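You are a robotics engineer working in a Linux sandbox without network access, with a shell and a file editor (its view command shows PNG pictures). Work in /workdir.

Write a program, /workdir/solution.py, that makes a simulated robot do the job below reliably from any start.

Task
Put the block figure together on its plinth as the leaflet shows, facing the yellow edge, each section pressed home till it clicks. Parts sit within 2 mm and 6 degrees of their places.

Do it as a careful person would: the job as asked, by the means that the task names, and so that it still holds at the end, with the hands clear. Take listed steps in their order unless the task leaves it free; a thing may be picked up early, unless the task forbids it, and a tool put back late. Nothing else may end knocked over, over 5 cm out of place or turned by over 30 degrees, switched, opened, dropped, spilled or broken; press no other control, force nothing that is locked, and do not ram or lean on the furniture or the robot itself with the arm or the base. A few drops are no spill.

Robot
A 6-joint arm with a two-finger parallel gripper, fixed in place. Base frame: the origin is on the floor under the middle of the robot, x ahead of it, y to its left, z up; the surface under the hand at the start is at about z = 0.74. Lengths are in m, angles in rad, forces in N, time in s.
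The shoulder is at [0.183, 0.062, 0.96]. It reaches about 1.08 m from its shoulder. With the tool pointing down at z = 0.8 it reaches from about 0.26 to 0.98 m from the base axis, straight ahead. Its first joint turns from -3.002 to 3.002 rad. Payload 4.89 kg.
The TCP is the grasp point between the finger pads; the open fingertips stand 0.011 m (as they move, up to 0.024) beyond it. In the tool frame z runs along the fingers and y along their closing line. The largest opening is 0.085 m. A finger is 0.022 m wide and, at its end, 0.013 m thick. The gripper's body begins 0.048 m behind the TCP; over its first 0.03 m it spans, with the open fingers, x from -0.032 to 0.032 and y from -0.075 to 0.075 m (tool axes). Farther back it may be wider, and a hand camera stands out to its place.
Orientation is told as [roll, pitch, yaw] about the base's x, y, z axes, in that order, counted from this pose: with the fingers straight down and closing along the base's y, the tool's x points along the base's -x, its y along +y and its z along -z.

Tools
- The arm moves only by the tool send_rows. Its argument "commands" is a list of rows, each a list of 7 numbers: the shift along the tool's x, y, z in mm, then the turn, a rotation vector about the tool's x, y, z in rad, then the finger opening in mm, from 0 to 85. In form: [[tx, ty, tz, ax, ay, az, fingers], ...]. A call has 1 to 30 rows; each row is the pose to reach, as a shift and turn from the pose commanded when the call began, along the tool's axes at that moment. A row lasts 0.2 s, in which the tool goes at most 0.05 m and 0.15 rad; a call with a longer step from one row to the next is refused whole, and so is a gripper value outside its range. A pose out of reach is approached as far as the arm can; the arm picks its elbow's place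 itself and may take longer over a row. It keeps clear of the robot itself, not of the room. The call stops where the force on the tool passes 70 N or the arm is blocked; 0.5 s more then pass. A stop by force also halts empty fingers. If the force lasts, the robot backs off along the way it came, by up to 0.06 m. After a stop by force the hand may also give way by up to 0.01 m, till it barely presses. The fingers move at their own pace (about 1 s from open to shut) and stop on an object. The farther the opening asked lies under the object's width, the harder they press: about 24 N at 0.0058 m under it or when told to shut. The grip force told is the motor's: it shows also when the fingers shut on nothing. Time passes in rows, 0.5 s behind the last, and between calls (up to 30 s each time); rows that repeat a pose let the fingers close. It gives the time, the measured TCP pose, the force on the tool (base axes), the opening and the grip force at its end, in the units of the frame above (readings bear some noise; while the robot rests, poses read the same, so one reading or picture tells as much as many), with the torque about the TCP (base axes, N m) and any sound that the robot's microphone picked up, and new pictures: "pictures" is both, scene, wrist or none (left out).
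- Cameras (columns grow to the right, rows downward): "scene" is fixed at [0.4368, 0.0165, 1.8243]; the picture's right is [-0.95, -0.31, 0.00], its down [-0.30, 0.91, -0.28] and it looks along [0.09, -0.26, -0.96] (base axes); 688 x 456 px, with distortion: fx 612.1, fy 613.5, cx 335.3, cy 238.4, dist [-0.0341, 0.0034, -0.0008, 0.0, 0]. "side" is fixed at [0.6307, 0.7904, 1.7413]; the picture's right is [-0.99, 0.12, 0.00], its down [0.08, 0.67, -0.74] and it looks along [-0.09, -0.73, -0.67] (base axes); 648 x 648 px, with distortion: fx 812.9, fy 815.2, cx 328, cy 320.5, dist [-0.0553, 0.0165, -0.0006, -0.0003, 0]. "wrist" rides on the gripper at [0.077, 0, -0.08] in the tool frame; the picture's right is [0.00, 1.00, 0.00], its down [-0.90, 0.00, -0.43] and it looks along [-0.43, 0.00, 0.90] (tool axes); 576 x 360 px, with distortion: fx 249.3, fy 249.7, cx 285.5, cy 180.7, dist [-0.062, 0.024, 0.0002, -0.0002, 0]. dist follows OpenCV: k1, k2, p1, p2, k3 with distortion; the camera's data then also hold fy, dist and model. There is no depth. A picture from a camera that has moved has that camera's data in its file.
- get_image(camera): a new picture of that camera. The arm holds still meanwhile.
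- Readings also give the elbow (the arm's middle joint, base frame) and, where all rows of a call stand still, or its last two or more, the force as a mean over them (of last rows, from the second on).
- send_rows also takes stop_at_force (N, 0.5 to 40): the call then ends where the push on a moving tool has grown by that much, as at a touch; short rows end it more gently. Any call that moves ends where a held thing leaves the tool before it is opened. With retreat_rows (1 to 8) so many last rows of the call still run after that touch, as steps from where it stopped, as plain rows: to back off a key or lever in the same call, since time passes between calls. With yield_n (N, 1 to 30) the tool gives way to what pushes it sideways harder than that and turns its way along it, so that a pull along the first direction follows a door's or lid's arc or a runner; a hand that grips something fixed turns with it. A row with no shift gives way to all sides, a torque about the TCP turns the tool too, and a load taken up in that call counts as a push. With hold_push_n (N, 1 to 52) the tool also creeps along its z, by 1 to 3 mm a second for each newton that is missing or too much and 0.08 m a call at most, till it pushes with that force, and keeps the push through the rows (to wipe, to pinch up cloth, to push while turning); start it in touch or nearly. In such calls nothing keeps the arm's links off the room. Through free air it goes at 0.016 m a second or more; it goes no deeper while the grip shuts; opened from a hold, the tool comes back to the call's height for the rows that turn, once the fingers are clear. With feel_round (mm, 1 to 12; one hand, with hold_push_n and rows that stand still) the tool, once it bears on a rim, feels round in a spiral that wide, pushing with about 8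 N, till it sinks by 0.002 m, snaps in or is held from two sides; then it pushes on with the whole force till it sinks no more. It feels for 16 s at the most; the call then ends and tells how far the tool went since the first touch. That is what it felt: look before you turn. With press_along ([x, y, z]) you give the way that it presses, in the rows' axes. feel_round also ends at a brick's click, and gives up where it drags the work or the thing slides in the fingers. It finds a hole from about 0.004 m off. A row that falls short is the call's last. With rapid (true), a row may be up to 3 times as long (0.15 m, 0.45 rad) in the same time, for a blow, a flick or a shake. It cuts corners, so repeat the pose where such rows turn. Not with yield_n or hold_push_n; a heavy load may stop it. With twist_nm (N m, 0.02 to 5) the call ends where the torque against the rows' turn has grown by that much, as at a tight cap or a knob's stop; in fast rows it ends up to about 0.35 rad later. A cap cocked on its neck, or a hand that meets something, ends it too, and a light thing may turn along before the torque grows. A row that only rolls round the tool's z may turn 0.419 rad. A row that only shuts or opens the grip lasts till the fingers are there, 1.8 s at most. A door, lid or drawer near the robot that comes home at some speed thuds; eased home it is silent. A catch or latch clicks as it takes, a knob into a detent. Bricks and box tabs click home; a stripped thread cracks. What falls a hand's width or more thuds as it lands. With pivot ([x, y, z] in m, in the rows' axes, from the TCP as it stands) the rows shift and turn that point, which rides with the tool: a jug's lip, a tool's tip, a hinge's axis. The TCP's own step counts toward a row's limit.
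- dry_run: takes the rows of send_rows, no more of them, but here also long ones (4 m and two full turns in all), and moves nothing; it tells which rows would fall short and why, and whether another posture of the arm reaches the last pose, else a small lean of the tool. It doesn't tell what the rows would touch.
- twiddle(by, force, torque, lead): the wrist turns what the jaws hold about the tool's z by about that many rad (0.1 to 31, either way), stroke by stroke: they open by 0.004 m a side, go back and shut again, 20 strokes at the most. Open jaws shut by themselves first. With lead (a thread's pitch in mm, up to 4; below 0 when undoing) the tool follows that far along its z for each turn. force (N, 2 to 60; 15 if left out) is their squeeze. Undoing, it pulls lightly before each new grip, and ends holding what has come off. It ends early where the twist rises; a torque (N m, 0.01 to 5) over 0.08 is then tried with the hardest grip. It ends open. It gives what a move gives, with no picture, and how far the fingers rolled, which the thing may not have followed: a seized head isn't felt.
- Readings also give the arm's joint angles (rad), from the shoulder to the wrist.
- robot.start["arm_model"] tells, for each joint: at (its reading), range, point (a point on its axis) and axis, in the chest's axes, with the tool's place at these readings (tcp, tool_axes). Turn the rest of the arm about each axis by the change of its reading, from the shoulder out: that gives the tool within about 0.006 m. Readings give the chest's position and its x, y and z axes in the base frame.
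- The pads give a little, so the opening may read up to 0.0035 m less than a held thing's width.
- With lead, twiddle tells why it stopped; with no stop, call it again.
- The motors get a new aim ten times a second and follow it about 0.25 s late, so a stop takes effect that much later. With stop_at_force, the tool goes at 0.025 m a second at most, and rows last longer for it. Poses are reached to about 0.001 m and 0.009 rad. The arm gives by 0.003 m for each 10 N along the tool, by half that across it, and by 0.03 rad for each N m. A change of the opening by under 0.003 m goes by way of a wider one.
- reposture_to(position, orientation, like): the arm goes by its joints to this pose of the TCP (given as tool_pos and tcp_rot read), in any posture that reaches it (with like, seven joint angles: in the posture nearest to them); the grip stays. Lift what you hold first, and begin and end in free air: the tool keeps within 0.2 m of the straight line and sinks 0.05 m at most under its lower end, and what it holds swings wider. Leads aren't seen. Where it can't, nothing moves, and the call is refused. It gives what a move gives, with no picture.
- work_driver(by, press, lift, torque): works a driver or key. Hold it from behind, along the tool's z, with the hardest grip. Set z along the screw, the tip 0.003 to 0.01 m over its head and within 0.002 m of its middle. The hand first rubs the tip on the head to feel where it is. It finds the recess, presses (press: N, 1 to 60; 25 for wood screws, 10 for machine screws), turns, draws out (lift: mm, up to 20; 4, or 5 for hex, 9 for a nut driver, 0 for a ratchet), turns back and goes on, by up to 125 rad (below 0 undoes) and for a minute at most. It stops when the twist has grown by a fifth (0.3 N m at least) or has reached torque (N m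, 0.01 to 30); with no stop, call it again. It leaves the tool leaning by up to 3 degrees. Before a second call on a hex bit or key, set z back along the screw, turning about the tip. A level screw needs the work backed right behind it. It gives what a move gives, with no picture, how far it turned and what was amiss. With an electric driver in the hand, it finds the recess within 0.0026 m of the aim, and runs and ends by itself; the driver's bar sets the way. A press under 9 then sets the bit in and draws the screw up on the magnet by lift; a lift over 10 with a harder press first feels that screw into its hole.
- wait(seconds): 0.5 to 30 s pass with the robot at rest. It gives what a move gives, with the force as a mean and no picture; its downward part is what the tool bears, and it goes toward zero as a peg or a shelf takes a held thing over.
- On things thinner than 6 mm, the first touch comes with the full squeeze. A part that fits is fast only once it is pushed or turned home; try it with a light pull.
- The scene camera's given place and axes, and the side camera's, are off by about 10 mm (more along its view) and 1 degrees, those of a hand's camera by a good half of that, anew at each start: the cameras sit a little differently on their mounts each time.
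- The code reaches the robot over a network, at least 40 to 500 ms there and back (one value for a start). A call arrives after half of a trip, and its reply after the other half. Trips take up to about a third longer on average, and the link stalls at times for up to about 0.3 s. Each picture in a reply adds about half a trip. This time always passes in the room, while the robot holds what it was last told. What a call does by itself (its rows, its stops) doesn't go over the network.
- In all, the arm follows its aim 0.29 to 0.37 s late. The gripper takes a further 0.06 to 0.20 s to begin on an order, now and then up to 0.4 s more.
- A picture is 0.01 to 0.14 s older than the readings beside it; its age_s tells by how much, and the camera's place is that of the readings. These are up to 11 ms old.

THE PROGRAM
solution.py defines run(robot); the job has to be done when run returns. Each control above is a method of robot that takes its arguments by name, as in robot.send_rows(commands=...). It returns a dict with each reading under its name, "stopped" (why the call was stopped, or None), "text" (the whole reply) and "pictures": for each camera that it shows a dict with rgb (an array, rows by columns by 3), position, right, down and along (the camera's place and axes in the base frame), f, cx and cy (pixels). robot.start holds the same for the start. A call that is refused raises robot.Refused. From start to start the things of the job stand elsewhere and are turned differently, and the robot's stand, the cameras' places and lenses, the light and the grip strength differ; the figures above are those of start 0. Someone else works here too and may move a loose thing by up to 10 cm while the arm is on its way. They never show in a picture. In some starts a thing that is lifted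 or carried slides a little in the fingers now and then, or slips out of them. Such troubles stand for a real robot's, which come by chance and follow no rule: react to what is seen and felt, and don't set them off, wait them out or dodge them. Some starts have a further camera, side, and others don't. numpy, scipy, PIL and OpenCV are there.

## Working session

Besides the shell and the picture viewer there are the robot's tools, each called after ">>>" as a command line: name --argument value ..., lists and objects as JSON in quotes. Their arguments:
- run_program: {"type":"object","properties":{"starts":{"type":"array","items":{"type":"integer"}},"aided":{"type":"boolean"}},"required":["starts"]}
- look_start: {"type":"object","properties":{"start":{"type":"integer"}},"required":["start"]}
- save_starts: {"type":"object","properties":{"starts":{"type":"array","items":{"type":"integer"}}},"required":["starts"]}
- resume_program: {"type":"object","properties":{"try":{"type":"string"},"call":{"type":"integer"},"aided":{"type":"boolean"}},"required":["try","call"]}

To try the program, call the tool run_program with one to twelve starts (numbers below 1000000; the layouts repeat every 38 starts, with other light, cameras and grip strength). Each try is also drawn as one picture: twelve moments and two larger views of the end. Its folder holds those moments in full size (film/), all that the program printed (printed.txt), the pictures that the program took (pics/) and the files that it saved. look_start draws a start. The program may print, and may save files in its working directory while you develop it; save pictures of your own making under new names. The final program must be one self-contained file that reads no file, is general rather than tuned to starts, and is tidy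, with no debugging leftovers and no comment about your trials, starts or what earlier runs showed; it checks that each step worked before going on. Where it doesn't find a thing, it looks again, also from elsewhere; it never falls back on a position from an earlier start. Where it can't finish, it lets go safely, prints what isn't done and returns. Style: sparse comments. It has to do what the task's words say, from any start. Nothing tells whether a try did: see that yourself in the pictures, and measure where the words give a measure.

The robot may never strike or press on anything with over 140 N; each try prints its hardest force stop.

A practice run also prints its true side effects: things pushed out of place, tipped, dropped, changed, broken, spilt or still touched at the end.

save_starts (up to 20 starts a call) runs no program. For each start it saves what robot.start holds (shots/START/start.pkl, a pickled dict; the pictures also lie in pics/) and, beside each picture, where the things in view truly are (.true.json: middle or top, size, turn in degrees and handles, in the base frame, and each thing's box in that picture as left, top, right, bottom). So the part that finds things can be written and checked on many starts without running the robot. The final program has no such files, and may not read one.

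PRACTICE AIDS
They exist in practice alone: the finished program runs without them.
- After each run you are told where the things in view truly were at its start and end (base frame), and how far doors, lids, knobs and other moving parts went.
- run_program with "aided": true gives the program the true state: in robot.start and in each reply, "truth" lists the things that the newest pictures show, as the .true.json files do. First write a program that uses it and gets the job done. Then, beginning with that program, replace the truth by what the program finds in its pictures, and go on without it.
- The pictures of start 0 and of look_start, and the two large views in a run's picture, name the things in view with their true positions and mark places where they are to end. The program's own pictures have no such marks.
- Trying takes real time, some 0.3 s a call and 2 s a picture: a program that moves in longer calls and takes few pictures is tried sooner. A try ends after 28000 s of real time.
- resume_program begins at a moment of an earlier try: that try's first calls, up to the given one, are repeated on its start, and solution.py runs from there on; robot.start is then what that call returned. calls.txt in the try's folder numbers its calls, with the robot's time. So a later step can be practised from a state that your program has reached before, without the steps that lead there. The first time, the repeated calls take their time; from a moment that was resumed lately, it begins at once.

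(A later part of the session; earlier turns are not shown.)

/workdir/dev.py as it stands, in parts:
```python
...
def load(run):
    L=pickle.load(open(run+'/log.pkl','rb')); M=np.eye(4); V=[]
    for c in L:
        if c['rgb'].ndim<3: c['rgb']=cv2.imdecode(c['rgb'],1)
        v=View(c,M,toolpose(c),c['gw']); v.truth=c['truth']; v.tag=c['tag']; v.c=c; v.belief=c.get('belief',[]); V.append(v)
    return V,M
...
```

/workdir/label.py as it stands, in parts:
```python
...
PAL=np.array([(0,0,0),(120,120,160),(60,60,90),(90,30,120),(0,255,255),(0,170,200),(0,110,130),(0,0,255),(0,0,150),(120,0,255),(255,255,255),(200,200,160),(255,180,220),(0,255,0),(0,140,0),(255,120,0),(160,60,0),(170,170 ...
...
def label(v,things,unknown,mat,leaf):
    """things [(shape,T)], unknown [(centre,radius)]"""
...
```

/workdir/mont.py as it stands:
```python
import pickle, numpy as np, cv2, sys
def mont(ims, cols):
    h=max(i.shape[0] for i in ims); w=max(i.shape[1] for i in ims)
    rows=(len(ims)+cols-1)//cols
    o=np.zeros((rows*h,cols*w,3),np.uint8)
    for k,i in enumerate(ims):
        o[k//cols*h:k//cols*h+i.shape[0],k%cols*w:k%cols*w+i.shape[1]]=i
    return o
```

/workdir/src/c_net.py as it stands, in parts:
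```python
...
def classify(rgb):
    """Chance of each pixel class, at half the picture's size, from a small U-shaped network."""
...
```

>>> run_program --starts '[12,13,16,19]' --aided true

```text
start 12: the program ran to its end; ended at 435 s after 211 calls; force stops 0; side effects: none; picture: runs/012_start12/film.png
truly, at the start (base frame, m): figure plinth middle [0.563, -0.36, 0.765], turned 58.0 degrees; white-booted leg middle [0.73, -0.333, 0.771], turned -79.0 degrees; red-booted leg middle [0.406, -0.435, 0.77], turned 71.0 degrees; hip section middle [0.438, -0.615, 0.762], turned -135.0 degrees; belly section middle [0.675, -0.25, 0.762], turned 22.0 degrees; chest section middle [0.662, -0.563, 0.765], turned -152.0 degrees; neck section middle [0.482, -0.699, 0.762], turned 50.0 degrees; snout section middle [0.551, -0.762, 0.759], turned 151.0 degrees; brow section middle [0.917, -0.336, 0.765], turned -106.0 degrees; little crown middle [0.803, -0.259, 0.76], turned 12.0 degrees; figure ear middle [0.871, -0.111, 0.752], turned -96.0 degrees; figure ear middle [0.525, -0.598, 0.76], turned 178.0 degrees; white-sleeved arm middle [0.536, -0.502, 0.774], turned 35.0 degrees; red-sleeved arm middle [0.757, -0.145, 0.774], turned -87.0 degrees; white figure hand middle [0.859, -0.168, 0.755], turned -52.0 degrees; red figure hand middle [0.314, -0.512, 0.759], turned -46.0 degrees
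truly, at the end (base frame, m): figure plinth middle [0.563, -0.36, 0.765], turned 58.0 degrees; white-booted leg middle [0.584, -0.456, 0.764], turned -9.0 degrees; red-booted leg middle [0.406, -0.435, 0.77], turned 71.0 degrees; hip section middle [0.409, -0.559, 0.762], turned 54.0 degrees; belly section middle [1.087, -0.127, 0.754], turned 149.0 degrees; chest section middle [0.618, -0.68, 0.764], turned -146.0 degrees; neck section middle [0.567, -0.654, 0.762], turned -57.0 degrees; snout section middle [0.55, -0.764, 0.759], turned 150.0 degrees; brow section middle [0.918, -0.336, 0.765], turned -108.0 degrees; little crown middle [0.786, -0.289, 0.76], turned -69.0 degrees; figure ear middle [0.647, -0.468, 0.76], turned -85.0 degrees; figure ear middle [0.558, -0.613, 0.76], turned -170.0 degrees; white-sleeved arm middle [0.587, -0.56, 0.765], turned -39.0 degrees; red-sleeved arm middle [0.889, -0.281, 0.764], turned 165.0 degrees; white figure hand middle [0.845, -0.323, 0.763], turned -138.0 degrees; red figure hand middle [0.314, -0.512, 0.759], turned -45.0 degrees
[('chest sec', 169), ('brow sect', 0), ('belly sec', 180), ('hip secti', 180), ('snout sec', 9), ('white-boo', 90), ('red-boote', 17), ('white-sle', 108), ('red-sleev', 90), ('neck sect', 180), ('little cr', 0), ('white han', 0), ('red hand', 16), ('left ear', 90), ('right ear', 90)]
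t 434.9 cpu 37 pics 58

start 13: the program ran to its end; ended at 383 s after 206 calls; force stops 0; side effects: none; picture: runs/012_start13/film.png
truly, at the start (base frame, m): figure plinth middle [0.593, -0.33, 0.765], turned 126.0 degrees; white-booted leg middle [0.886, -0.11, 0.763], turned 49.0 degrees; red-booted leg middle [0.365, -0.492, 0.771], turned 139.0 degrees; hip section middle [0.484, -0.643, 0.762], turned 58.0 degrees; belly section middle [0.805, -0.216, 0.762], turned -172.0 degrees; chest section middle [0.641, -0.491, 0.765], turned -150.0 degrees; neck section middle [0.569, -0.673, 0.762], turned 13.0 degrees; snout section middle [0.46, -0.399, 0.762], turned -63.0 degrees; brow section middle [0.956, -0.21, 0.762], turned 13.0 degrees; little crown middle [0.858, -0.33, 0.76], turned 125.0 degrees; figure ear middle [0.851, -0.039, 0.752], turned -160.0 degrees; figure ear middle [0.452, -0.566, 0.76], turned 87.0 degrees; white-sleeved arm middle [0.674, -0.607, 0.774], turned -120.0 degrees; red-sleeved arm middle [0.761, -0.34, 0.774], turned -64.0 degrees; white figure hand middle [0.862, -0.437, 0.761], turned 159.0 degrees; red figure hand middle [0.554, -0.468, 0.763], turned -58.0 degrees
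truly, at the end (base frame, m): figure plinth middle [0.593, -0.33, 0.765], turned 126.0 degrees; white-booted leg middle [0.64, -0.429, 0.771], turned 178.0 degrees; red-booted leg middle [0.795, -0.517, 0.76], turned -45.0 degrees; hip section middle [0.565, -0.495, 0.772], turned -113.0 degrees; belly section middle [0.736, -0.365, 0.762], turned 162.0 degrees; chest section middle [0.622, -0.71, 0.761], turned 135.0 degrees; neck section middle [0.769, -0.416, 0.762], turned -4.0 degrees; snout section middle [0.38, -0.616, 0.754], turned 60.0 degrees; brow section middle [0.956, -0.21, 0.762], turned 13.0 degrees; little crown middle [0.664, -0.258, 0.76], turned 129.0 degrees; figure ear middle [0.517, -0.551, 0.76], turned -98.0 degrees; figure ear middle [0.545, -0.574, 0.76], turned 81.0 degrees; white-sleeved arm middle [0.505, -0.449, 0.764], turned 148.0 degrees; red-sleeved arm middle [0.745, -0.233, 0.774], turned 12.0 degrees; white figure hand middle [0.862, -0.437, 0.761], turned 159.0 degrees; red figure hand middle [0.539, -0.469, 0.763], turned -59.0 degrees
[('chest sec', 7), ('brow sect', 7), ('belly sec', 0), ('hip secti', 90), ('snout sec', 180), ('white-boo', 0), ('red-boote', 104), ('white-sle', 90), ('red-sleev', 0), ('neck sect', 0), ('little cr', 0), ('white han', 21), ('red hand', 0), ('left ear', 90), ('right ear', 0)]
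t 382.8 cpu 42 pics 51

start 16: the program ran to its end; ended at 429 s after 197 calls; force stops 0; side effects: none; picture: runs/012_start16/film.png
truly, at the start (base frame, m): figure plinth middle [0.507, -0.334, 0.765], turned -106.0 degrees; white-booted leg middle [0.853, -0.195, 0.768], turned 163.0 degrees; red-booted leg middle [0.35, -0.466, 0.771], turned 157.0 degrees; hip section middle [0.41, -0.662, 0.762], turned -147.0 degrees; belly section middle [0.922, -0.326, 0.759], turned 102.0 degrees; chest section middle [0.658, -0.482, 0.765], turned 88.0 degrees; neck section middle [0.485, -0.728, 0.762], turned -51.0 degrees; snout section middle [0.535, -0.584, 0.762], turned -136.0 degrees; brow section middle [0.798, -0.318, 0.765], turned 129.0 degrees; little crown middle [0.673, -0.199, 0.76], turned -42.0 degrees; figure ear middle [0.744, -0.048, 0.752], turned -103.0 degrees; figure ear middle [0.426, -0.453, 0.76], turned -2.0 degrees; white-sleeved arm middle [0.606, -0.626, 0.771], turned -54.0 degrees; red-sleeved arm middle [0.849, -0.085, 0.766], turned -73.0 degrees; white figure hand middle [0.596, -0.16, 0.759], turned 97.0 degrees; red figure hand middle [0.381, -0.404, 0.763], turned -70.0 degrees
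truly, at the end (base frame, m): figure plinth middle [0.507, -0.334, 0.765], turned -107.0 degrees; white-booted leg middle [0.854, -0.195, 0.768], turned 163.0 degrees; red-booted leg middle [0.548, -0.676, 0.763], turned -45.0 degrees; hip section middle [0.455, -0.678, 0.783], turned 1.0 degrees; belly section middle [0.922, -0.326, 0.759], turned 102.0 degrees; chest section middle [0.542, -0.726, 0.764], turned 139.0 degrees; neck section middle [0.695, -0.385, 0.762], turned -12.0 degrees; snout section middle [0.389, -0.64, 0.78], turned 143.0 degrees; brow section middle [0.491, -0.53, 0.765], turned -172.0 degrees; little crown middle [0.673, -0.199, 0.76], turned -42.0 degrees; figure ear middle [0.459, -0.485, 0.76], turned 71.0 degrees; figure ear middle [0.757, -0.349, 0.76], turned 34.0 degrees; white-sleeved arm middle [0.629, -0.632, 0.766], turned -50.0 degrees; red-sleeved arm middle [0.488, -0.625, 0.764], turned 47.0 degrees; white figure hand middle [0.596, -0.16, 0.759], turned 97.0 degrees; red figure hand middle [0.519, -0.429, 0.763], turned 149.0 degrees
[('chest sec', 90), ('brow sect', 0), ('belly sec', 7), ('hip secti', 36), ('snout sec', 90), ('white-boo', 11), ('red-boote', 80), ('white-sle', 0), ('red-sleev', 90), ('neck sect', 0), ('little cr', 0), ('white han', 14), ('red hand', 0), ('left ear', 180), ('right ear', 0)]
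t 428.3 cpu 43 pics 54

start 19: the program ran to its end; ended at 463 s after 232 calls; force stops 0; side effects: none; picture: runs/012_start19/film.png
truly, at the start (base frame, m): figure plinth middle [0.581, -0.218, 0.765], turned -44.0 degrees; white-booted leg middle [0.827, -0.052, 0.771], turned -106.0 degrees; red-booted leg middle [0.404, -0.28, 0.767], turned -44.0 degrees; hip section middle [0.489, -0.456, 0.762], turned -45.0 degrees; belly section middle [0.957, -0.075, 0.759], turned -100.0 degrees; chest section middle [0.762, -0.204, 0.765], turned -135.0 degrees; neck section middle [0.547, -0.327, 0.762], turned 82.0 degrees; snout section middle [0.564, -0.529, 0.762], turned -9.0 degrees; brow section middle [0.9, 0.029, 0.757], turned -67.0 degrees; little crown middle [0.849, -0.234, 0.76], turned 4.0 degrees; figure ear middle [0.659, -0.296, 0.76], turned 88.0 degrees; figure ear middle [0.413, -0.358, 0.76], turned -178.0 degrees; white-sleeved arm middle [0.68, -0.459, 0.774], turned 156.0 degrees; red-sleeved arm middle [1.017, -0.168, 0.766], turned 56.0 degrees; white figure hand middle [0.579, -0.383, 0.763], turned 8.0 degrees; red figure hand middle [0.457, -0.238, 0.76], turned -54.0 degrees
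truly, at the end (base frame, m): figure plinth middle [0.581, -0.218, 0.765], turned -44.0 degrees; white-booted leg middle [0.708, -0.089, 0.764], turned 80.0 degrees; red-booted leg middle [0.404, -0.28, 0.767], turned -44.0 degrees; hip section middle [0.601, -0.458, 0.772], turned -100.0 degrees; belly section middle [0.957, -0.075, 0.759], turned -100.0 degrees; chest section middle [0.743, -0.254, 0.765], turned -166.0 degrees; neck section middle [0.721, -0.134, 0.762], turned 1.0 degrees; snout section middle [0.695, -0.319, 0.762], turned 99.0 degrees; brow section middle [0.744, -0.002, 0.772], turned 75.0 degrees; little crown middle [0.437, -0.446, 0.764], turned 112.0 degrees; figure ear middle [0.438, -0.49, 0.76], turned 49.0 degrees; figure ear middle [0.639, -0.334, 0.76], turned -47.0 degrees; white-sleeved arm middle [0.695, -0.379, 0.769], turned 149.0 degrees; red-sleeved arm middle [0.87, -0.339, 0.757], turned 40.0 degrees; white figure hand middle [0.799, -0.11, 0.763], turned 85.0 degrees; red figure hand middle [0.457, -0.238, 0.76], turned -54.0 degrees
[('chest sec', 180), ('brow sect', 90), ('belly sec', 7), ('hip secti', 90), ('snout sec', 160), ('white-boo', 90), ('red-boote', 18), ('white-sle', 66), ('red-sleev', 108), ('neck sect', 136), ('little cr', 90), ('white han', 0), ('red hand', 22), ('left ear', 90), ('right ear', 90)]
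t 462.6 cpu 45 pics 65
```

```bash
cd /workdir; cat l1.log; export OPENBLAS_NUM_THREADS=1; (python3 lab2.py runs/011_start7 runs/011_start9 runs/009_start36 > l1.log 2>&1 &) ; python3 lab2.py runs/012_start12 runs/012_start13 runs/012_start16 runs/012_start19; cat l1.log
```

```text
011_start1 91 dM [ 0.1 -0.2 -0. ] [-0.07 -0.01  0.01] off [-0.33  0.4   0.09] [] 61
011_start2 153 dM [-0.1 -0.5  0.1] [-0.13  0.02 -0.01] off [-0.72  0.22 -0.02] [('white-sle', 3, 1), ('white-sle', 13, 1), ('white fig', 90, 2)] 90
012_start12 58 dM [-4.8 -0.3 -7.3] [-0.23 -0.14  0.29] off [-0.34  0.02  0.  ] [('white-boo', 90, 1), ('chest sec', 170, 2), ('belly sec', 180, 35), ('white-boo', 90, 1)] 69
012_start13 51 dM [ 1.9  0.2 -0.4] [ 0.22  0.12 -0.14] off [ 0.08 -0.73  0.01] [('white-sle', 71, 1), ('little cr', 72, 1)] 49
012_start16 53 dM [ -4.7  -3.  -11.3] [ 0.67 -0.17  0.16] off [ 0.4  -0.44  0.01] [('red figur', 77, 1), ('snout sec', 90, 1)] 60
012_start19 65 dM [-2.1 -0.2 -3.2] [-0.28  0.13 -0.  ] off [0.15 0.59 0.02] [('white-boo', 90, 2), ('white fig', 70, 1), ('white-boo', 90, 1), ('little cr', 72, 1), ('white-boo', 90, 3), ('little cr', 90, 3)] 81
011_start7 122 dM [-0.1 -0.2 -0.1] [-0.06  0.05 -0.02] off [-0.53 -0.4  -0.03] [] 85
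011_start9 109 dM [ 0.1 -0.2  0. ] [-0.07 -0.   -0.03] off [-0.36 -0.57  0.04] [] 73
009_start36 76 dM [ 0.  -0.1  0. ] [-0.01  0.03  0.01] off [-0.04 -1.14  0.01] [('belly sec', 180, 19)] 52
```

```bash
cd /workdir && export OPENBLAS_NUM_THREADS=1; cat > see.py <<'E'
# see.py name i j k ... : picture, label, net
from dev import *
import label
ims=[]
for a in sys.argv[1:]:
    x=np.load(f'ds/{a}.npy'); rgb=np.ascontiguousarray(x[...,:3]); lab=x[...,3]
    ims.append(np.hstack([rgb[...,::-1],(label.PAL[lab]*.7+rgb[...,::-1]*.3).astype(np.uint8),cv2.resize(label.PAL[classify(rgb).argmax(-1)],None,fx=2,fy=2,interpolation=0)]))
cv2.imwrite('v/a.png',np.vstack(ims))
E
python3 see.py 009_start36_65 012_start12_45 011_start2_68 011_start2_92
```

```text
(no output)
```

View /workdir/v/a.png

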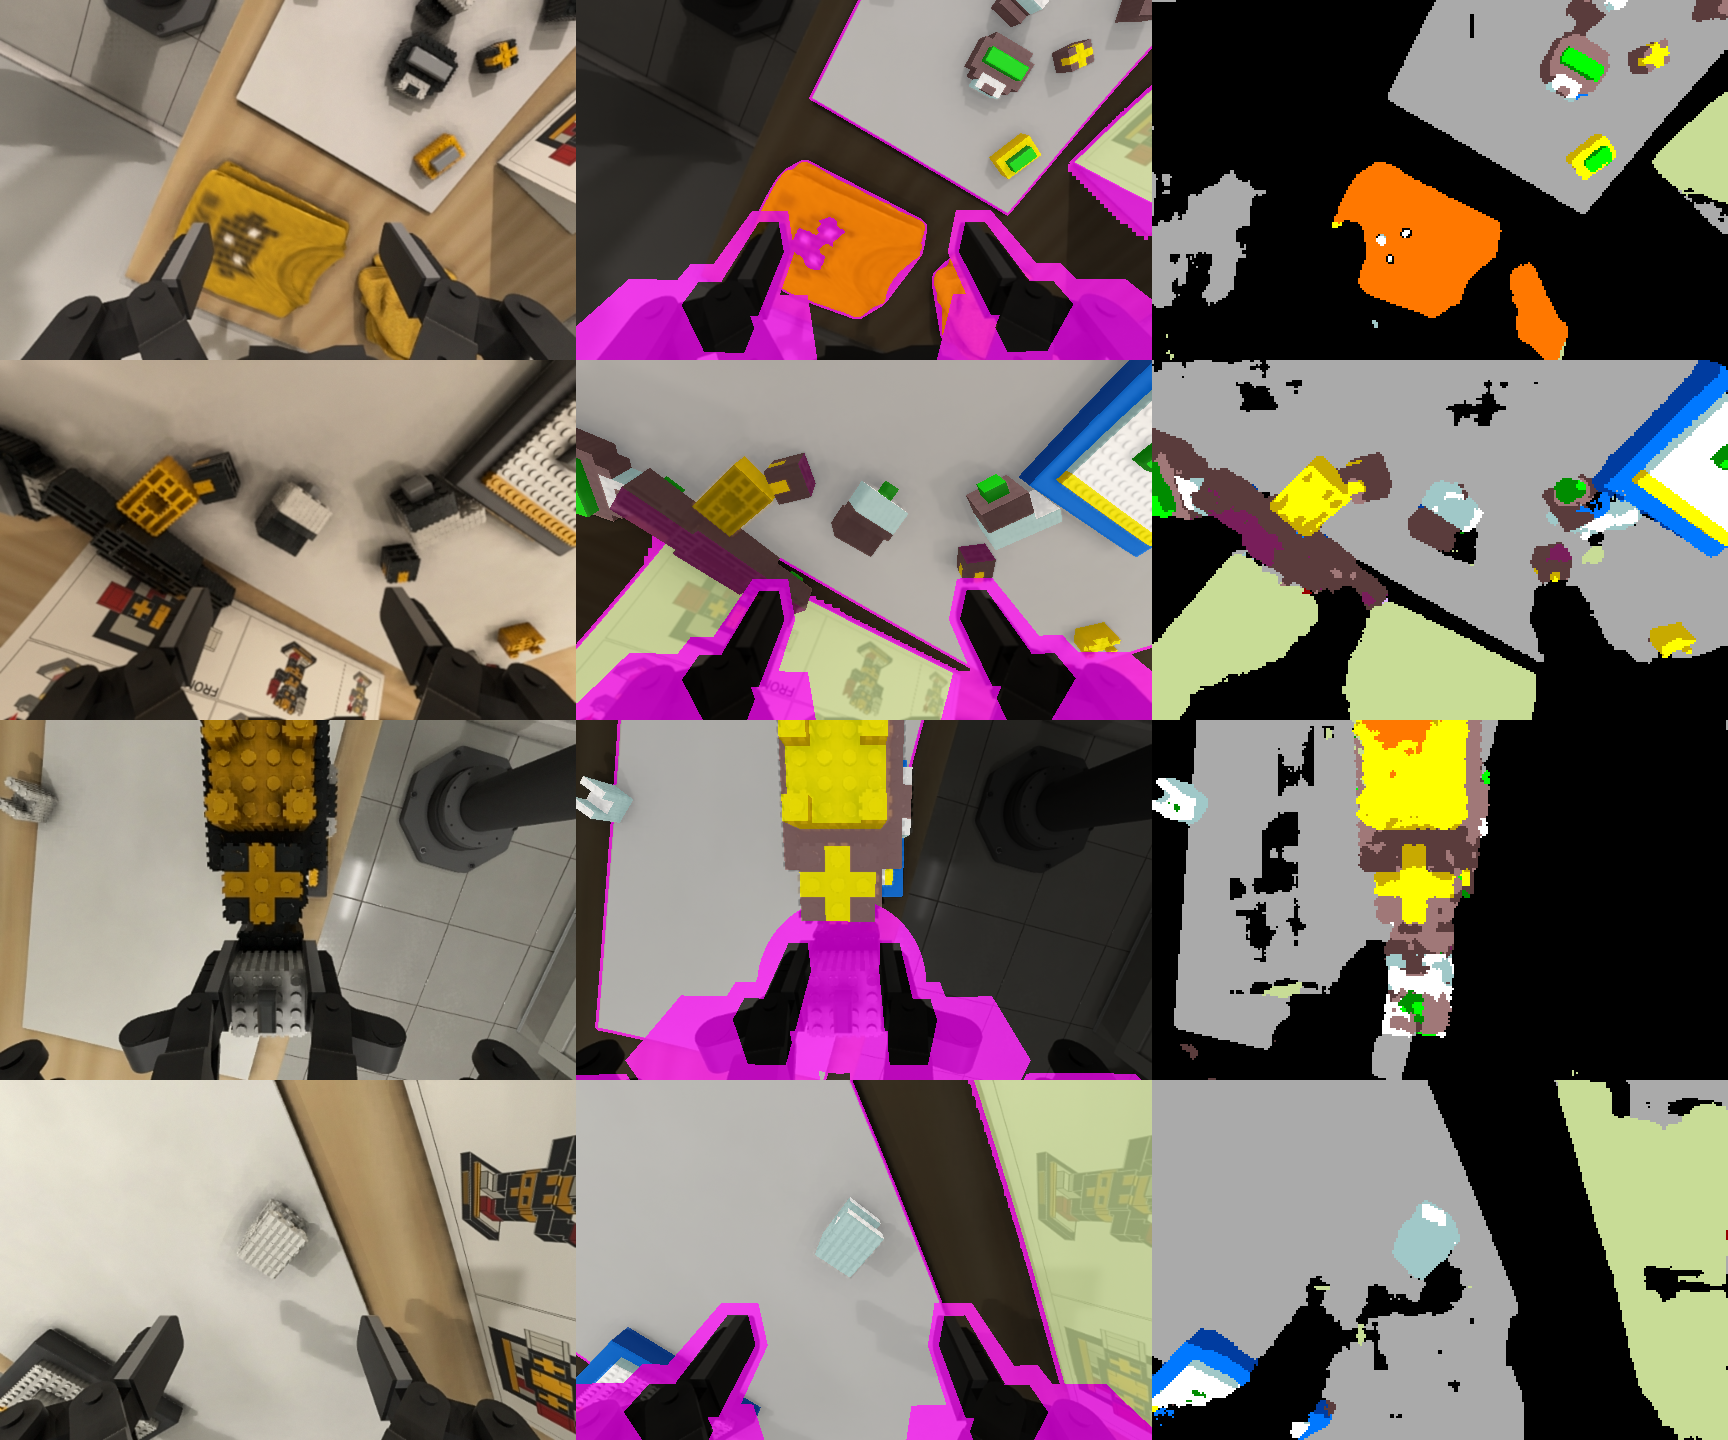

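```bash
cd /workdir && ls -la && wc -l src/*.py && cat build.py && cat src/a_geom.py src/b_view.py
```

```text
total 1496
drwxr-xr-x 11 agent agent   4096 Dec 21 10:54 .
drwxr-xr-x 22 root  root    4096 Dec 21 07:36 ..
-rw-r--r--  1 agent agent   5604 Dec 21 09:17 auto.py
-rw-r--r--  1 agent agent   2579 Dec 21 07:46 base0.py
-rw-r--r--  1 agent agent   2287 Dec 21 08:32 boot.py
-rw-r--r--  1 agent agent    323 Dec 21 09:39 build.py
-rw-r--r--  1 agent agent   2526 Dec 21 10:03 dev.py
drwxr-xr-x  2 agent agent 131072 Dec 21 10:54 ds
-rw-r--r--  1 agent agent    590 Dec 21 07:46 ex1.py
-rw-r--r--  1 agent agent   1071 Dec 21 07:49 ex2.py
-rw-r--r--  1 agent agent   3269 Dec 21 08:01 ex3.py
-rw-r--r--  1 agent agent   2529 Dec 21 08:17 ex4.py
drwxr-xr-x  2 agent agent   4096 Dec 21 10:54 fits
-rw-r--r--  1 agent agent   3797 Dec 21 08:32 furn.py
-rw-r--r--  1 agent agent   5918 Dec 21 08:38 furn0.pkl
-rw-r--r--  1 agent agent    277 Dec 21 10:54 l1.log
-rw-r--r--  1 agent agent   1327 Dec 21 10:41 lab2.py
-rw-r--r--  1 agent agent   4635 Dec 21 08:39 label.py
-rw-r--r--  1 agent agent    195 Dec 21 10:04 lax.py
-rw-r--r--  1 agent agent   1279 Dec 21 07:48 leaf.py
-rw-r--r--  1 agent agent   2003 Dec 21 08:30 leaf2.py
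-rw-r--r--  1 agent agent    278 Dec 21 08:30 leaf5.pkl
-rw-r--r--  1 agent agent 205459 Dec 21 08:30 leaf_t.png
-rw-r--r--  1 agent agent   1008 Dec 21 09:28 mine.py
-rw-r--r--  1 agent agent    318 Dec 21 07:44 mont.py
-rw-r--r--  1 agent agent   3164 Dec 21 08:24 mounts0.pkl
-rw-r--r--  1 agent agent 275408 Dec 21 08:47 net0.npy
-rw-r--r--  1 agent agent 275408 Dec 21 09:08 net1.npy
-rw-r--r--  1 agent agent 275408 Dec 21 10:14 net2.npy
-rw-r--r--  1 agent agent   1528 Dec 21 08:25 ov.py
-rw-r--r--  1 agent agent    975 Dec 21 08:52 pack.py
drwxr-xr-x  2 agent agent   4096 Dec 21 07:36 pics
drwxr-xr-x 31 agent agent   4096 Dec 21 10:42 runs
-rw-r--r--  1 agent agent   2458 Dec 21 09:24 scn.py
-rw-r--r--  1 agent agent   2919 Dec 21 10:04 scramble.py
-rw-r--r--  1 agent agent    401 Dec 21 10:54 see.py
-rw-r--r--  1 agent agent   5174 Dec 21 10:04 shim.py
drwxr-xr-x 40 agent agent   4096 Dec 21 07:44 shots
-rw-r--r--  1 agent agent 140060 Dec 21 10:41 solution.py
drwxr-xr-x  2 agent agent   4096 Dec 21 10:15 src
drwxr-xr-x  3 agent agent   4096 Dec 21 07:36 start0
-rw-r--r--  1 agent agent    255 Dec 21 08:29 t1.py
-rw-r--r--  1 agent agent    841 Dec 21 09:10 t2.py
-rw-r--r--  1 agent agent    772 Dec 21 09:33 t3.py
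-rw-r--r--  1 agent agent    843 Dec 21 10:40 tr.py
-rw-r--r--  1 agent agent    314 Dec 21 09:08 tr1.log
-rw-r--r--  1 agent agent    352 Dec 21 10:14 tr2.log
-rw-r--r--  1 agent agent   7562 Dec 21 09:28 train.py
-rw-r--r--  1 agent agent    330 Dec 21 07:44 truth.py
drwxr-xr-x  2 agent agent   4096 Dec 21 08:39 v
drwxr-xr-x  2 agent agent   4096 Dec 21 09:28 val
-rw-r--r--  1 agent agent    435 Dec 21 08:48 vis.py
   255 src/a_geom.py
   119 src/b_view.py
    31 src/c_net.py
   165 src/d_fit.py
   178 src/e_scene.py
   104 src/f_arm.py
   235 src/g_plan.py
   366 src/h_build.py
   489 src/x_weights.py
  1942 total
import glob,sys
s=''.join(open(f).read() for f in sorted(glob.glob('/workdir/src/[a-w]_*.py')))+open('/workdir/src/x_weights.py').read()
if len(sys.argv)>1: s+=open('/workdir/shim.py').read()
for f in sys.argv[2:]: s+=open(f).read()
open('/workdir/solution.py','w').write(s); compile(s,'solution.py','exec'); print(len(s))
"""Builds the block figure on its plinth, section by section, guided by the wrist camera."""
import base64
import collections
import contextlib
import functools
import itertools
import zlib

import cv2
import numpy as np
from scipy import ndimage
from scipy.spatial import ConvexHull, cKDTree
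from scipy.spatial.transform import Rotation

MM = 0.001
DEG = np.pi / 180
TABLE = 0.74
EX, EY, EZ = np.eye(3)
TOOL_DOWN = np.diag([-1.0, 1.0, -1.0])


# ---------------------------------------------------------------- poses

def rot(vector):
    return Rotation.from_rotvec(vector).as_matrix()


def rotvec(matrix):
    return Rotation.from_matrix(matrix[:3, :3]).as_rotvec()


def pose(place=(0, 0, 0), axes=np.eye(3)):
    T = np.eye(4)
    T[:3, :3], T[:3, 3] = axes, place
    return T


def inv(T):
    return pose(-T[:3, :3].T @ T[:3, 3], T[:3, :3].T)


def apply(T, points):
    return points @ T[:3, :3].T + T[:3, 3]


def shifted(T, by):
    return pose(T[:3, 3] + by, T[:3, :3])


def unit(v):
    return v / np.maximum(np.linalg.norm(v, axis=-1, keepdims=True), 1e-12)


def cross(a, b):
    return np.array([a[1] * b[2] - a[2] * b[1], a[2] * b[0] - a[0] * b[2], a[0] * b[1] - a[1] * b[0]])


def wrap(angle):
    return (angle + np.pi) % (2 * np.pi) - np.pi


def angle_between(A, B):
    return np.arccos(np.clip((np.trace(A[:3, :3].T @ B[:3, :3]) - 1) / 2, -1, 1))


def lean(T):
    return np.arccos(np.clip(T[2, 2], -1, 1))


def blend(A, B, s):
    turn = rot(rotvec(inv(A) @ B) * s)
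    return pose(A[:3, 3] + s * (B[:3, 3] - A[:3, 3]), A[:3, :3] @ turn)


def grid(*axes):
    return np.stack(np.meshgrid(*axes, indexing='ij'), -1).reshape(-1, len(axes))


def turn_onto(a, b):
    """The least rotation that takes one unit vector to another."""
    axis = cross(a, b)
    return rot((unit(axis) if axis @ axis > 1e-12 else EX) * np.arccos(np.clip(a @ b, -1, 1)))


def entry(boxes, origin, rays):
    """Distance along each ray to the first of the boxes (inf if none), and the axis of the face it meets."""
    step = np.moveaxis(1 / np.where(np.abs(rays) < 1e-9, 1e-9, rays), -1, 0).copy()
    best, axis = np.full(rays.shape[:-1], np.inf), np.zeros(rays.shape[:-1], int)
    for box in boxes:
        ends = [[(side[k] - origin[..., k]) * step[k] for side in box] for k in range(3)]
        near, far = [np.minimum(*e) for e in ends], [np.maximum(*e) for e in ends]
        t = np.maximum(np.maximum(near[0], near[1]), near[2])
        hit = (t < np.minimum(np.minimum(far[0], far[1]), np.minimum(far[2], best))) & (t > 0)
        best, axis = np.where(hit, t, best), np.where(hit, np.where(t == near[0], 0, 1 + (t != near[1])), axis)
    return best, axis


def box_distance(boxes, points):
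    """Distance from each point to the nearest of the boxes, below 0 inside."""
    out = np.abs(points[:, None] - boxes.mean(1)) - (boxes[:, 1] - boxes[:, 0]) / 2
    return (np.sqrt(np.sum(np.maximum(out, 0) ** 2, -1)) + np.minimum(out.max(-1), 0)).min(1)


# ---------------------------------------------------------------- the kit

OTHER, BLACK, YELLOW, RED, WHITE, PEG, BASE, FELT, PAPER, CLOTH = range(10)
FACES = np.array([1, 3, 3, 3, 3, 2, 2, 1, 1, 1])
FIRST = np.cumsum(FACES) - FACES
COLOUR = np.repeat(np.arange(len(FACES)), FACES)
PEG_HEIGHT = 9.6


def face_class(colour, axis, sign):
    """Pixel class of a face: its colour and, for the bricks, whether it is a top, a side or an underside."""
    return FIRST[colour] + np.minimum(np.where(axis == 2, 1 - sign, 1).astype(int), FACES[colour] - 1)


def block(colour, width, depth, z0, z1, x=0, y=0):
    return colour, np.array([[x - width / 2, y - depth / 2, z0], [x + width / 2, y + depth / 2, z1]]) * MM


def pair(colour, width, depth, z0, z1, x, y=0):
    return [block(colour, width, depth, z0, z1, s * x, y) for s in (-1, 1)]


def peg(width, depth, z, x=0):
    return block(PEG, width, depth, z, z + PEG_HEIGHT, x)


class Shape:
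    """A section made of blocks: x to the right, y to its back, z up from the middle of its socket."""

    def __init__(self, solids, paint=(), turns=1):
        self.boxes = np.array([box for _, box in solids])
        self.low, self.high = self.boxes[:, 0].min(0), self.boxes[:, 1].max(0)
        self.centre = (self.low + self.high) / 2
        self.radius = np.linalg.norm(self.high - self.low) / 2
        self.corners = np.concatenate([grid(*box.T) for box in self.boxes])
        self.twins = [pose(axes=rot(EZ * 2 * np.pi * k / turns)) for k in range(turns)]
        blocks = [*solids, *paint]
        self.cuts = [np.unique(np.round([box[:, k] for _, box in blocks], 6)) for k in range(3)]
        self.cells = np.full([len(c) + 1 for c in self.cuts], -1)
        for colour, box in blocks:
            self.cells[tuple(slice(*np.searchsorted(c, box[:, k] + 1e-5)) for k, c in enumerate(self.cuts))] = colour
        self._sample()

    def colour_at(self, points):
        return self.cells[tuple(np.searchsorted(c, points[..., k]) for k, c in enumerate(self.cuts))]

    def _sample(self):
        """Spreads points over the faces, and along the lines where a face or its colour ends."""
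        faces, edges = [], []
        spacing = np.clip(self.radius / 6, 4 * MM, 8 * MM) if self.radius < 0.1 else 0.025
        for cell in np.argwhere(self.cells >= 0):
            colour = self.cells[tuple(cell)]
            low, high = np.array([c[i - 1:i + 1] for c, i in zip(self.cuts, cell)]).T

            def spread(fixed, pitch):
                counts = [1 if k in fixed else max(1, round((high[k] - low[k]) / pitch)) for k in range(3)]
                return grid(*[[(high if fixed[k] > 0 else low)[k]] if k in fixed
                              else low[k] + (high[k] - low[k]) * (np.arange(n) + 0.5) / n for k, n in enumerate(counts)])

            for axis, sign in itertools.product(range(3), (-1, 1)):
                normal = sign * np.eye(3, dtype=int)[axis]
                if self.cells[tuple(cell + normal)] >= 0:
                    continue
                kind = face_class(colour, axis, sign)
                points = spread({axis: sign}, spacing)
                area = np.prod(np.delete(high - low, axis)) / len(points)
                faces += [[*p, *normal, area, kind] for p in points]
                for across, side in itertools.product(set(range(3)) - {axis}, (-1, 1)):
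                    out = side * np.eye(3, dtype=int)[across]
                    if self.cells[tuple(cell + out)] != colour or self.cells[tuple(cell + out + normal)] >= 0:
                        if high[3 - axis - across] - low[3 - axis - across] > 1.5 * MM:
                            edges += [[*p, *normal, *out, kind] for p in spread({axis: sign, across: side}, spacing / 1.6)]
        faces, edges = np.array(faces), np.array(edges)
        self.points, self.normals, self.areas, self.kinds = faces[:, :3], faces[:, 3:6], faces[:, 6], faces[:, 7].astype(int)
        self.edge_points, self.edge_normals, self.edge_outward = edges[:, :3], edges[:, 3:6], edges[:, 6:9]
        self.edge_kinds = edges[:, 9].astype(int)

    def cast(self, origin, rays):
        """Distance and pixel class where rays, in the shape's frame, meet it."""
        distance, axis = entry(self.boxes, origin, rays)
        hit = np.isfinite(distance)
        kinds = np.zeros(distance.shape, int)
        d, axis = rays[hit], axis[hit]
        sign = -np.sign(d[np.arange(len(d)), axis])
        colour = self.colour_at(origin + d * distance[hit, None] - np.eye(3)[axis] * sign[:, None] * 2e-5)
        kinds[hit] = np.where(colour >= 0, face_class(colour, axis, sign), 0)
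        return np.where(kinds > 0, distance, np.inf), kinds

    def skin(self):
        return np.unique(np.round(np.concatenate([self.points, self.edge_points, self.corners]), 5), axis=0)

    def rests(self):
        """The turns in which the shape can lie on a table, the upright one first."""
        inside = grid(*[np.arange(a + MM, b, 2 * MM) for a, b in zip(self.low, self.high)])
        mass = inside[self.colour_at(inside) >= 0].mean(0)
        planes = ConvexHull(self.corners).equations
        found = [-EZ]
        for *down, offset in planes:
            down = np.array(down)
            foot = mass - down * (mass @ down + offset)
            known = any((S[:3, :3] @ down) @ other > 0.99 for other in found for S in self.twins)
            if not known and (planes[:, :3] @ foot + planes[:, 3]).max() < 1e-5:
                found.append(down)
        return sorted((turn_onto(down, -EZ) for down in found), key=lambda R: -R[2, 2])

    def standing(self, turn, place, level):
        """The pose with this turn that has the shape's middle over a place and its lowest point at a level."""
        origin = -turn @ self.centre + [*place[:2], 0]
        return pose([*origin[:2], level - (self.corners @ turn[2]).min()], turn)

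    def middle(self, T):
        return apply(T, self.centre)

    def gap(self, A, B):
        """How far apart two poses are, as distance and angle, the shape's symmetry allowed for."""
        return np.linalg.norm(self.middle(A) - self.middle(B)), min(angle_between(A @ S, B) for S in self.twins)


def leg(colour):
    return Shape([block(colour, 32, 48, 0, 12, y=-8), block(BLACK, 32, 32, 12, 36), peg(15, 15, 36)],
                 [block(colour, 32, 32, 12, 18)])


def arm(colour, side):
    return Shape([block(BLACK, 32, 32, 0, 18), block(colour, 32, 32, 18, 42, 8 * side), peg(15, 7, 42, 8 * side)],
                 [block(BLACK, 32, 32, 18, 24, 8 * side)])


def hand(colour):
    return Shape([block(colour, 32, 24, 0, 18), *pair(colour, 8, 24, 18, 30, 12)], turns=2)


MAT = Shape([block(FELT, 640, 310, 7, 8)], turns=2)
LEAFLET = Shape([block(PAPER, 420, 1, 0, 302)])
PLINTH = Shape([block(BASE, 128, 92, 0, 2.5), block(BASE, 139.4, 104.2, 2.5, 17.5), block(WHITE, 112, 80, 17.5, 24),
                peg(15, 15, 24, -24), peg(15, 15, 24, 24)], [block(YELLOW, 112, 8, 17.5, 24, y=-36)])
HIP = Shape([block(BLACK, 80, 32, 0, 18), block(BLACK, 64, 48, 0, 18), peg(31, 15, 18)],
            [block(YELLOW, 16, 8, 6, 18, y=-20)])
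BELLY = Shape([block(YELLOW, 80, 32, 0, 18), block(YELLOW, 64, 48, 0, 18), peg(47, 15, 18)],
              [*pair(BLACK, 16, 8, 6, 12, 16, -20), *pair(BLACK, 16, 8, 6, 12, 16, 20)], turns=2)
CHEST = Shape([block(BLACK, 160, 32, 0, 24), block(BLACK, 64, 48, 0, 24), *(peg(15, 15, 24, x) for x in (-64, 0, 64))],
              pair(YELLOW, 16, 8, 12, 24, 16, -20))
NECK = Shape([block(YELLOW, 48, 32, 0, 18), peg(31, 15, 18)], turns=2)
SNOUT = Shape([block(BLACK, 64, 32, 0, 18), block(BLACK, 48, 48, 0, 18), block(WHITE, 32, 16, 0, 18, y=-24), peg(47, 15, 18)],
              [block(BLACK, 16, 8, 12, 18, y=-28)])
BROW = Shape([block(BLACK, 80, 32, 0, 24), block(BLACK, 96, 32, 12, 24), block(BLACK, 64, 48, 0, 24),
              peg(15, 15, 24), peg(7, 7, 24, -36), peg(7, 7, 24, 36)],
             pair(YELLOW, 16, 8, 6, 18, 16, -20))
CROWN = Shape([block(YELLOW, 32, 32, 0, 18), *pair(YELLOW, 8, 8, 18, 24, 12, -12), *pair(YELLOW, 8, 8, 18, 24, 12, 12)], turns=4)
EAR = Shape([block(BLACK, 24, 24, 0, 24)], [block(YELLOW, 24, 8, 12, 24), block(YELLOW, 8, 24, 12, 24)], turns=4)


# ---------------------------------------------------------------- the gripper

def tip_reach(opening):
    """How far the fingertips stand beyond the TCP; the fingers swing on an arc."""
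    return np.sqrt(0.05715 ** 2 - (opening / 2 - 0.006) ** 2) - 0.033


def finger_boxes(opening):
    half, tip = opening / 2, tip_reach(opening)
    right = np.array([[[-0.011, half, tip - 0.040], [0.011, half + 0.0135, tip]],
                      [[-0.014, half + 0.001, tip - 0.052], [0.014, half + 0.019, tip - 0.039]],
                      [[-0.014, half + 0.010, tip - 0.064], [0.014, half + 0.035, tip - 0.046]],
                      [[-0.020, half / 2, -0.075], [0.020, half + 0.018, tip - 0.056]],
                      [[-0.014, 0.052, -0.075], [0.014, 0.075, -0.048]]])
    return np.concatenate([right, np.sort(right * [1, -1, 1], axis=1)])


# ---------------------------------------------------------------- pictures

class View:
    """A picture with its camera. `mount` is the shared correction of the camera's given pose."""

    def __init__(self, picture, mount, tool=None, opening=0.0):
        self.rgb, self.mount, self.tool, self.opening = picture['rgb'], mount, tool, opening
        u, _, vt = np.linalg.svd(np.array([picture['right'], picture['down'], picture['along']], float).T)
        self.given = pose(picture['position'], u @ vt)
        self.focal = np.array([picture['f'], picture.get('fy', picture['f'])])
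        self.middle = np.array([picture['cx'], picture['cy']])
        self.dist = np.array(picture.get('dist', np.zeros(5)), float)
        self.size = np.array(self.rgb.shape[1::-1])

    def evidence(self):
        """Support for each pixel class, 0 to 255; the right colour on another face counts in part."""
        alike = 0.65 * (COLOUR[:, None] == COLOUR) + 0.35 * np.eye(len(COLOUR))
        return (classify(self.rgb) @ (255 * alike).astype(np.float32)).astype(np.uint8)

    def support(self, pixels, kinds):
        at = np.clip((pixels - 0.5) / 2, 0, self.size // 2 - 1.001)
        (x, y), (a, b) = np.moveaxis(at.astype(int), -1, 0), np.moveaxis(at % 1, -1, 0)
        e = self.evidence
        return ((e[y, x, kinds] * (1 - a) + e[y, x + 1, kinds] * a) * (1 - b)
                + (e[y + 1, x, kinds] * (1 - a) + e[y + 1, x + 1, kinds] * a) * b) / 255

    @property
    def camera(self):
        return self.given @ self.mount

    @property
    def eye(self):
        return self.camera[:3, 3]

    def _bend(self, x, y):
        k1, k2, p1, p2, k3 = self.dist
        r = np.minimum(x * x + y * y, 3.0)
        gain = 1 + r * (k1 + r * (k2 + r * k3))
        return x * gain + 2 * p1 * x * y + p2 * (r + 2 * x * x), y * gain + p1 * (r + 2 * y * y) + 2 * p2 * x * y

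    def pixels(self, local):
        """Pixels of points in the camera's frame; those behind it land far outside."""
        z = np.maximum(local[..., 2], 1e-4)
        return np.stack(self._bend(local[..., 0] / z, local[..., 1] / z), -1) * self.focal + self.middle

    def project(self, points):
        return self.pixels(apply(inv(self.camera), points))

    def rays(self, pixels):
        aim = (pixels - self.middle) / self.focal
        flat = aim.copy()
        for _ in range(4):
            flat += aim - np.stack(self._bend(flat[..., 0], flat[..., 1]), -1)
        return unit(np.concatenate([flat, np.ones_like(flat[..., :1])], -1)) @ self.camera[:3, :3].T

    def inside(self, pixels, margin=0):
        return ((pixels >= margin) & (pixels <= self.size - 1 - margin)).all(-1)

    def shows(self, points, margin=0):
        return self.inside(self.project(points), margin) & np.isinf(self.finger_distance(unit(points - self.eye)))

    def finger_distance(self, rays, margin=1.5 * MM):
        if self.tool is None:
            return np.full(rays.shape[:-1], np.inf)
        back = inv(self.tool)
        grown = finger_boxes(self.opening) + np.array([[-margin], [margin]])
        return entry(grown, apply(back, self.eye), rays @ back[:3, :3].T)[0]

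    def trace(self, things, rays):
        """Distance, pixel class and index of the first of the things, each a (shape, pose), that rays meet."""
        distance, eye = np.full(len(rays), np.inf), self.eye
        kinds, owner = np.zeros(len(rays), int), np.full(len(rays), -1)
        for i, (shape, T) in enumerate(things):
            to = shape.middle(T) - eye
            near = np.flatnonzero(rays @ to > np.sqrt(max(to @ to - shape.radius ** 2, 0)) - 1e-4)
            if len(near):
                d, k = shape.cast(apply(inv(T), eye), rays[near] @ T[:3, :3])
                first = d < distance[near]
                distance[near[first]], kinds[near[first]], owner[near[first]] = d[first], k[first], i
        return distance, kinds, owner

    def outline(self, shape, T, others=()):
        """The visible edge points of a shape: place in it, pixel, outward way in the picture and the two classes."""
        world = apply(T, shape.edge_points)
        sight = unit(world - self.eye)
        pixels = self.project(world)
        keep = (np.sum(sight * (shape.edge_normals @ T[:3, :3].T), 1) < -0.12) & self.inside(pixels, 3)
        local, world, pixels, kinds = shape.edge_points[keep], world[keep], pixels[keep], shape.edge_kinds[keep]
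        outward = shape.edge_outward[keep] @ T[:3, :3].T
        along = unit(self.project(world + np.cross(outward, shape.edge_normals[keep] @ T[:3, :3].T) * 1e-4) - pixels)
        way = along[:, ::-1] * [1, -1]
        way *= np.sign(np.sum(way * (self.project(world + outward * 1e-4) - pixels), 1))[:, None]
        rays = self.rays(np.concatenate([pixels - 1.2 * way, pixels + 1.5 * way]))
        distance, seen, owner = (a.reshape(2, -1) for a in self.trace([(shape, T), *others], rays))
        reach = np.linalg.norm(world - self.eye, axis=1)
        covered = (self.finger_distance(rays).reshape(2, -1) < reach - 4 * MM).any(0)
        keep = ((seen[0] == kinds) & (owner[0] == 0) & (np.abs(distance[0] - reach) < 0.04 * reach) & ~covered
                & (seen[1] != kinds) & (distance[1] > 0.96 * reach))
        return local[keep], pixels[keep], way[keep], kinds[keep], seen[1][keep]
```

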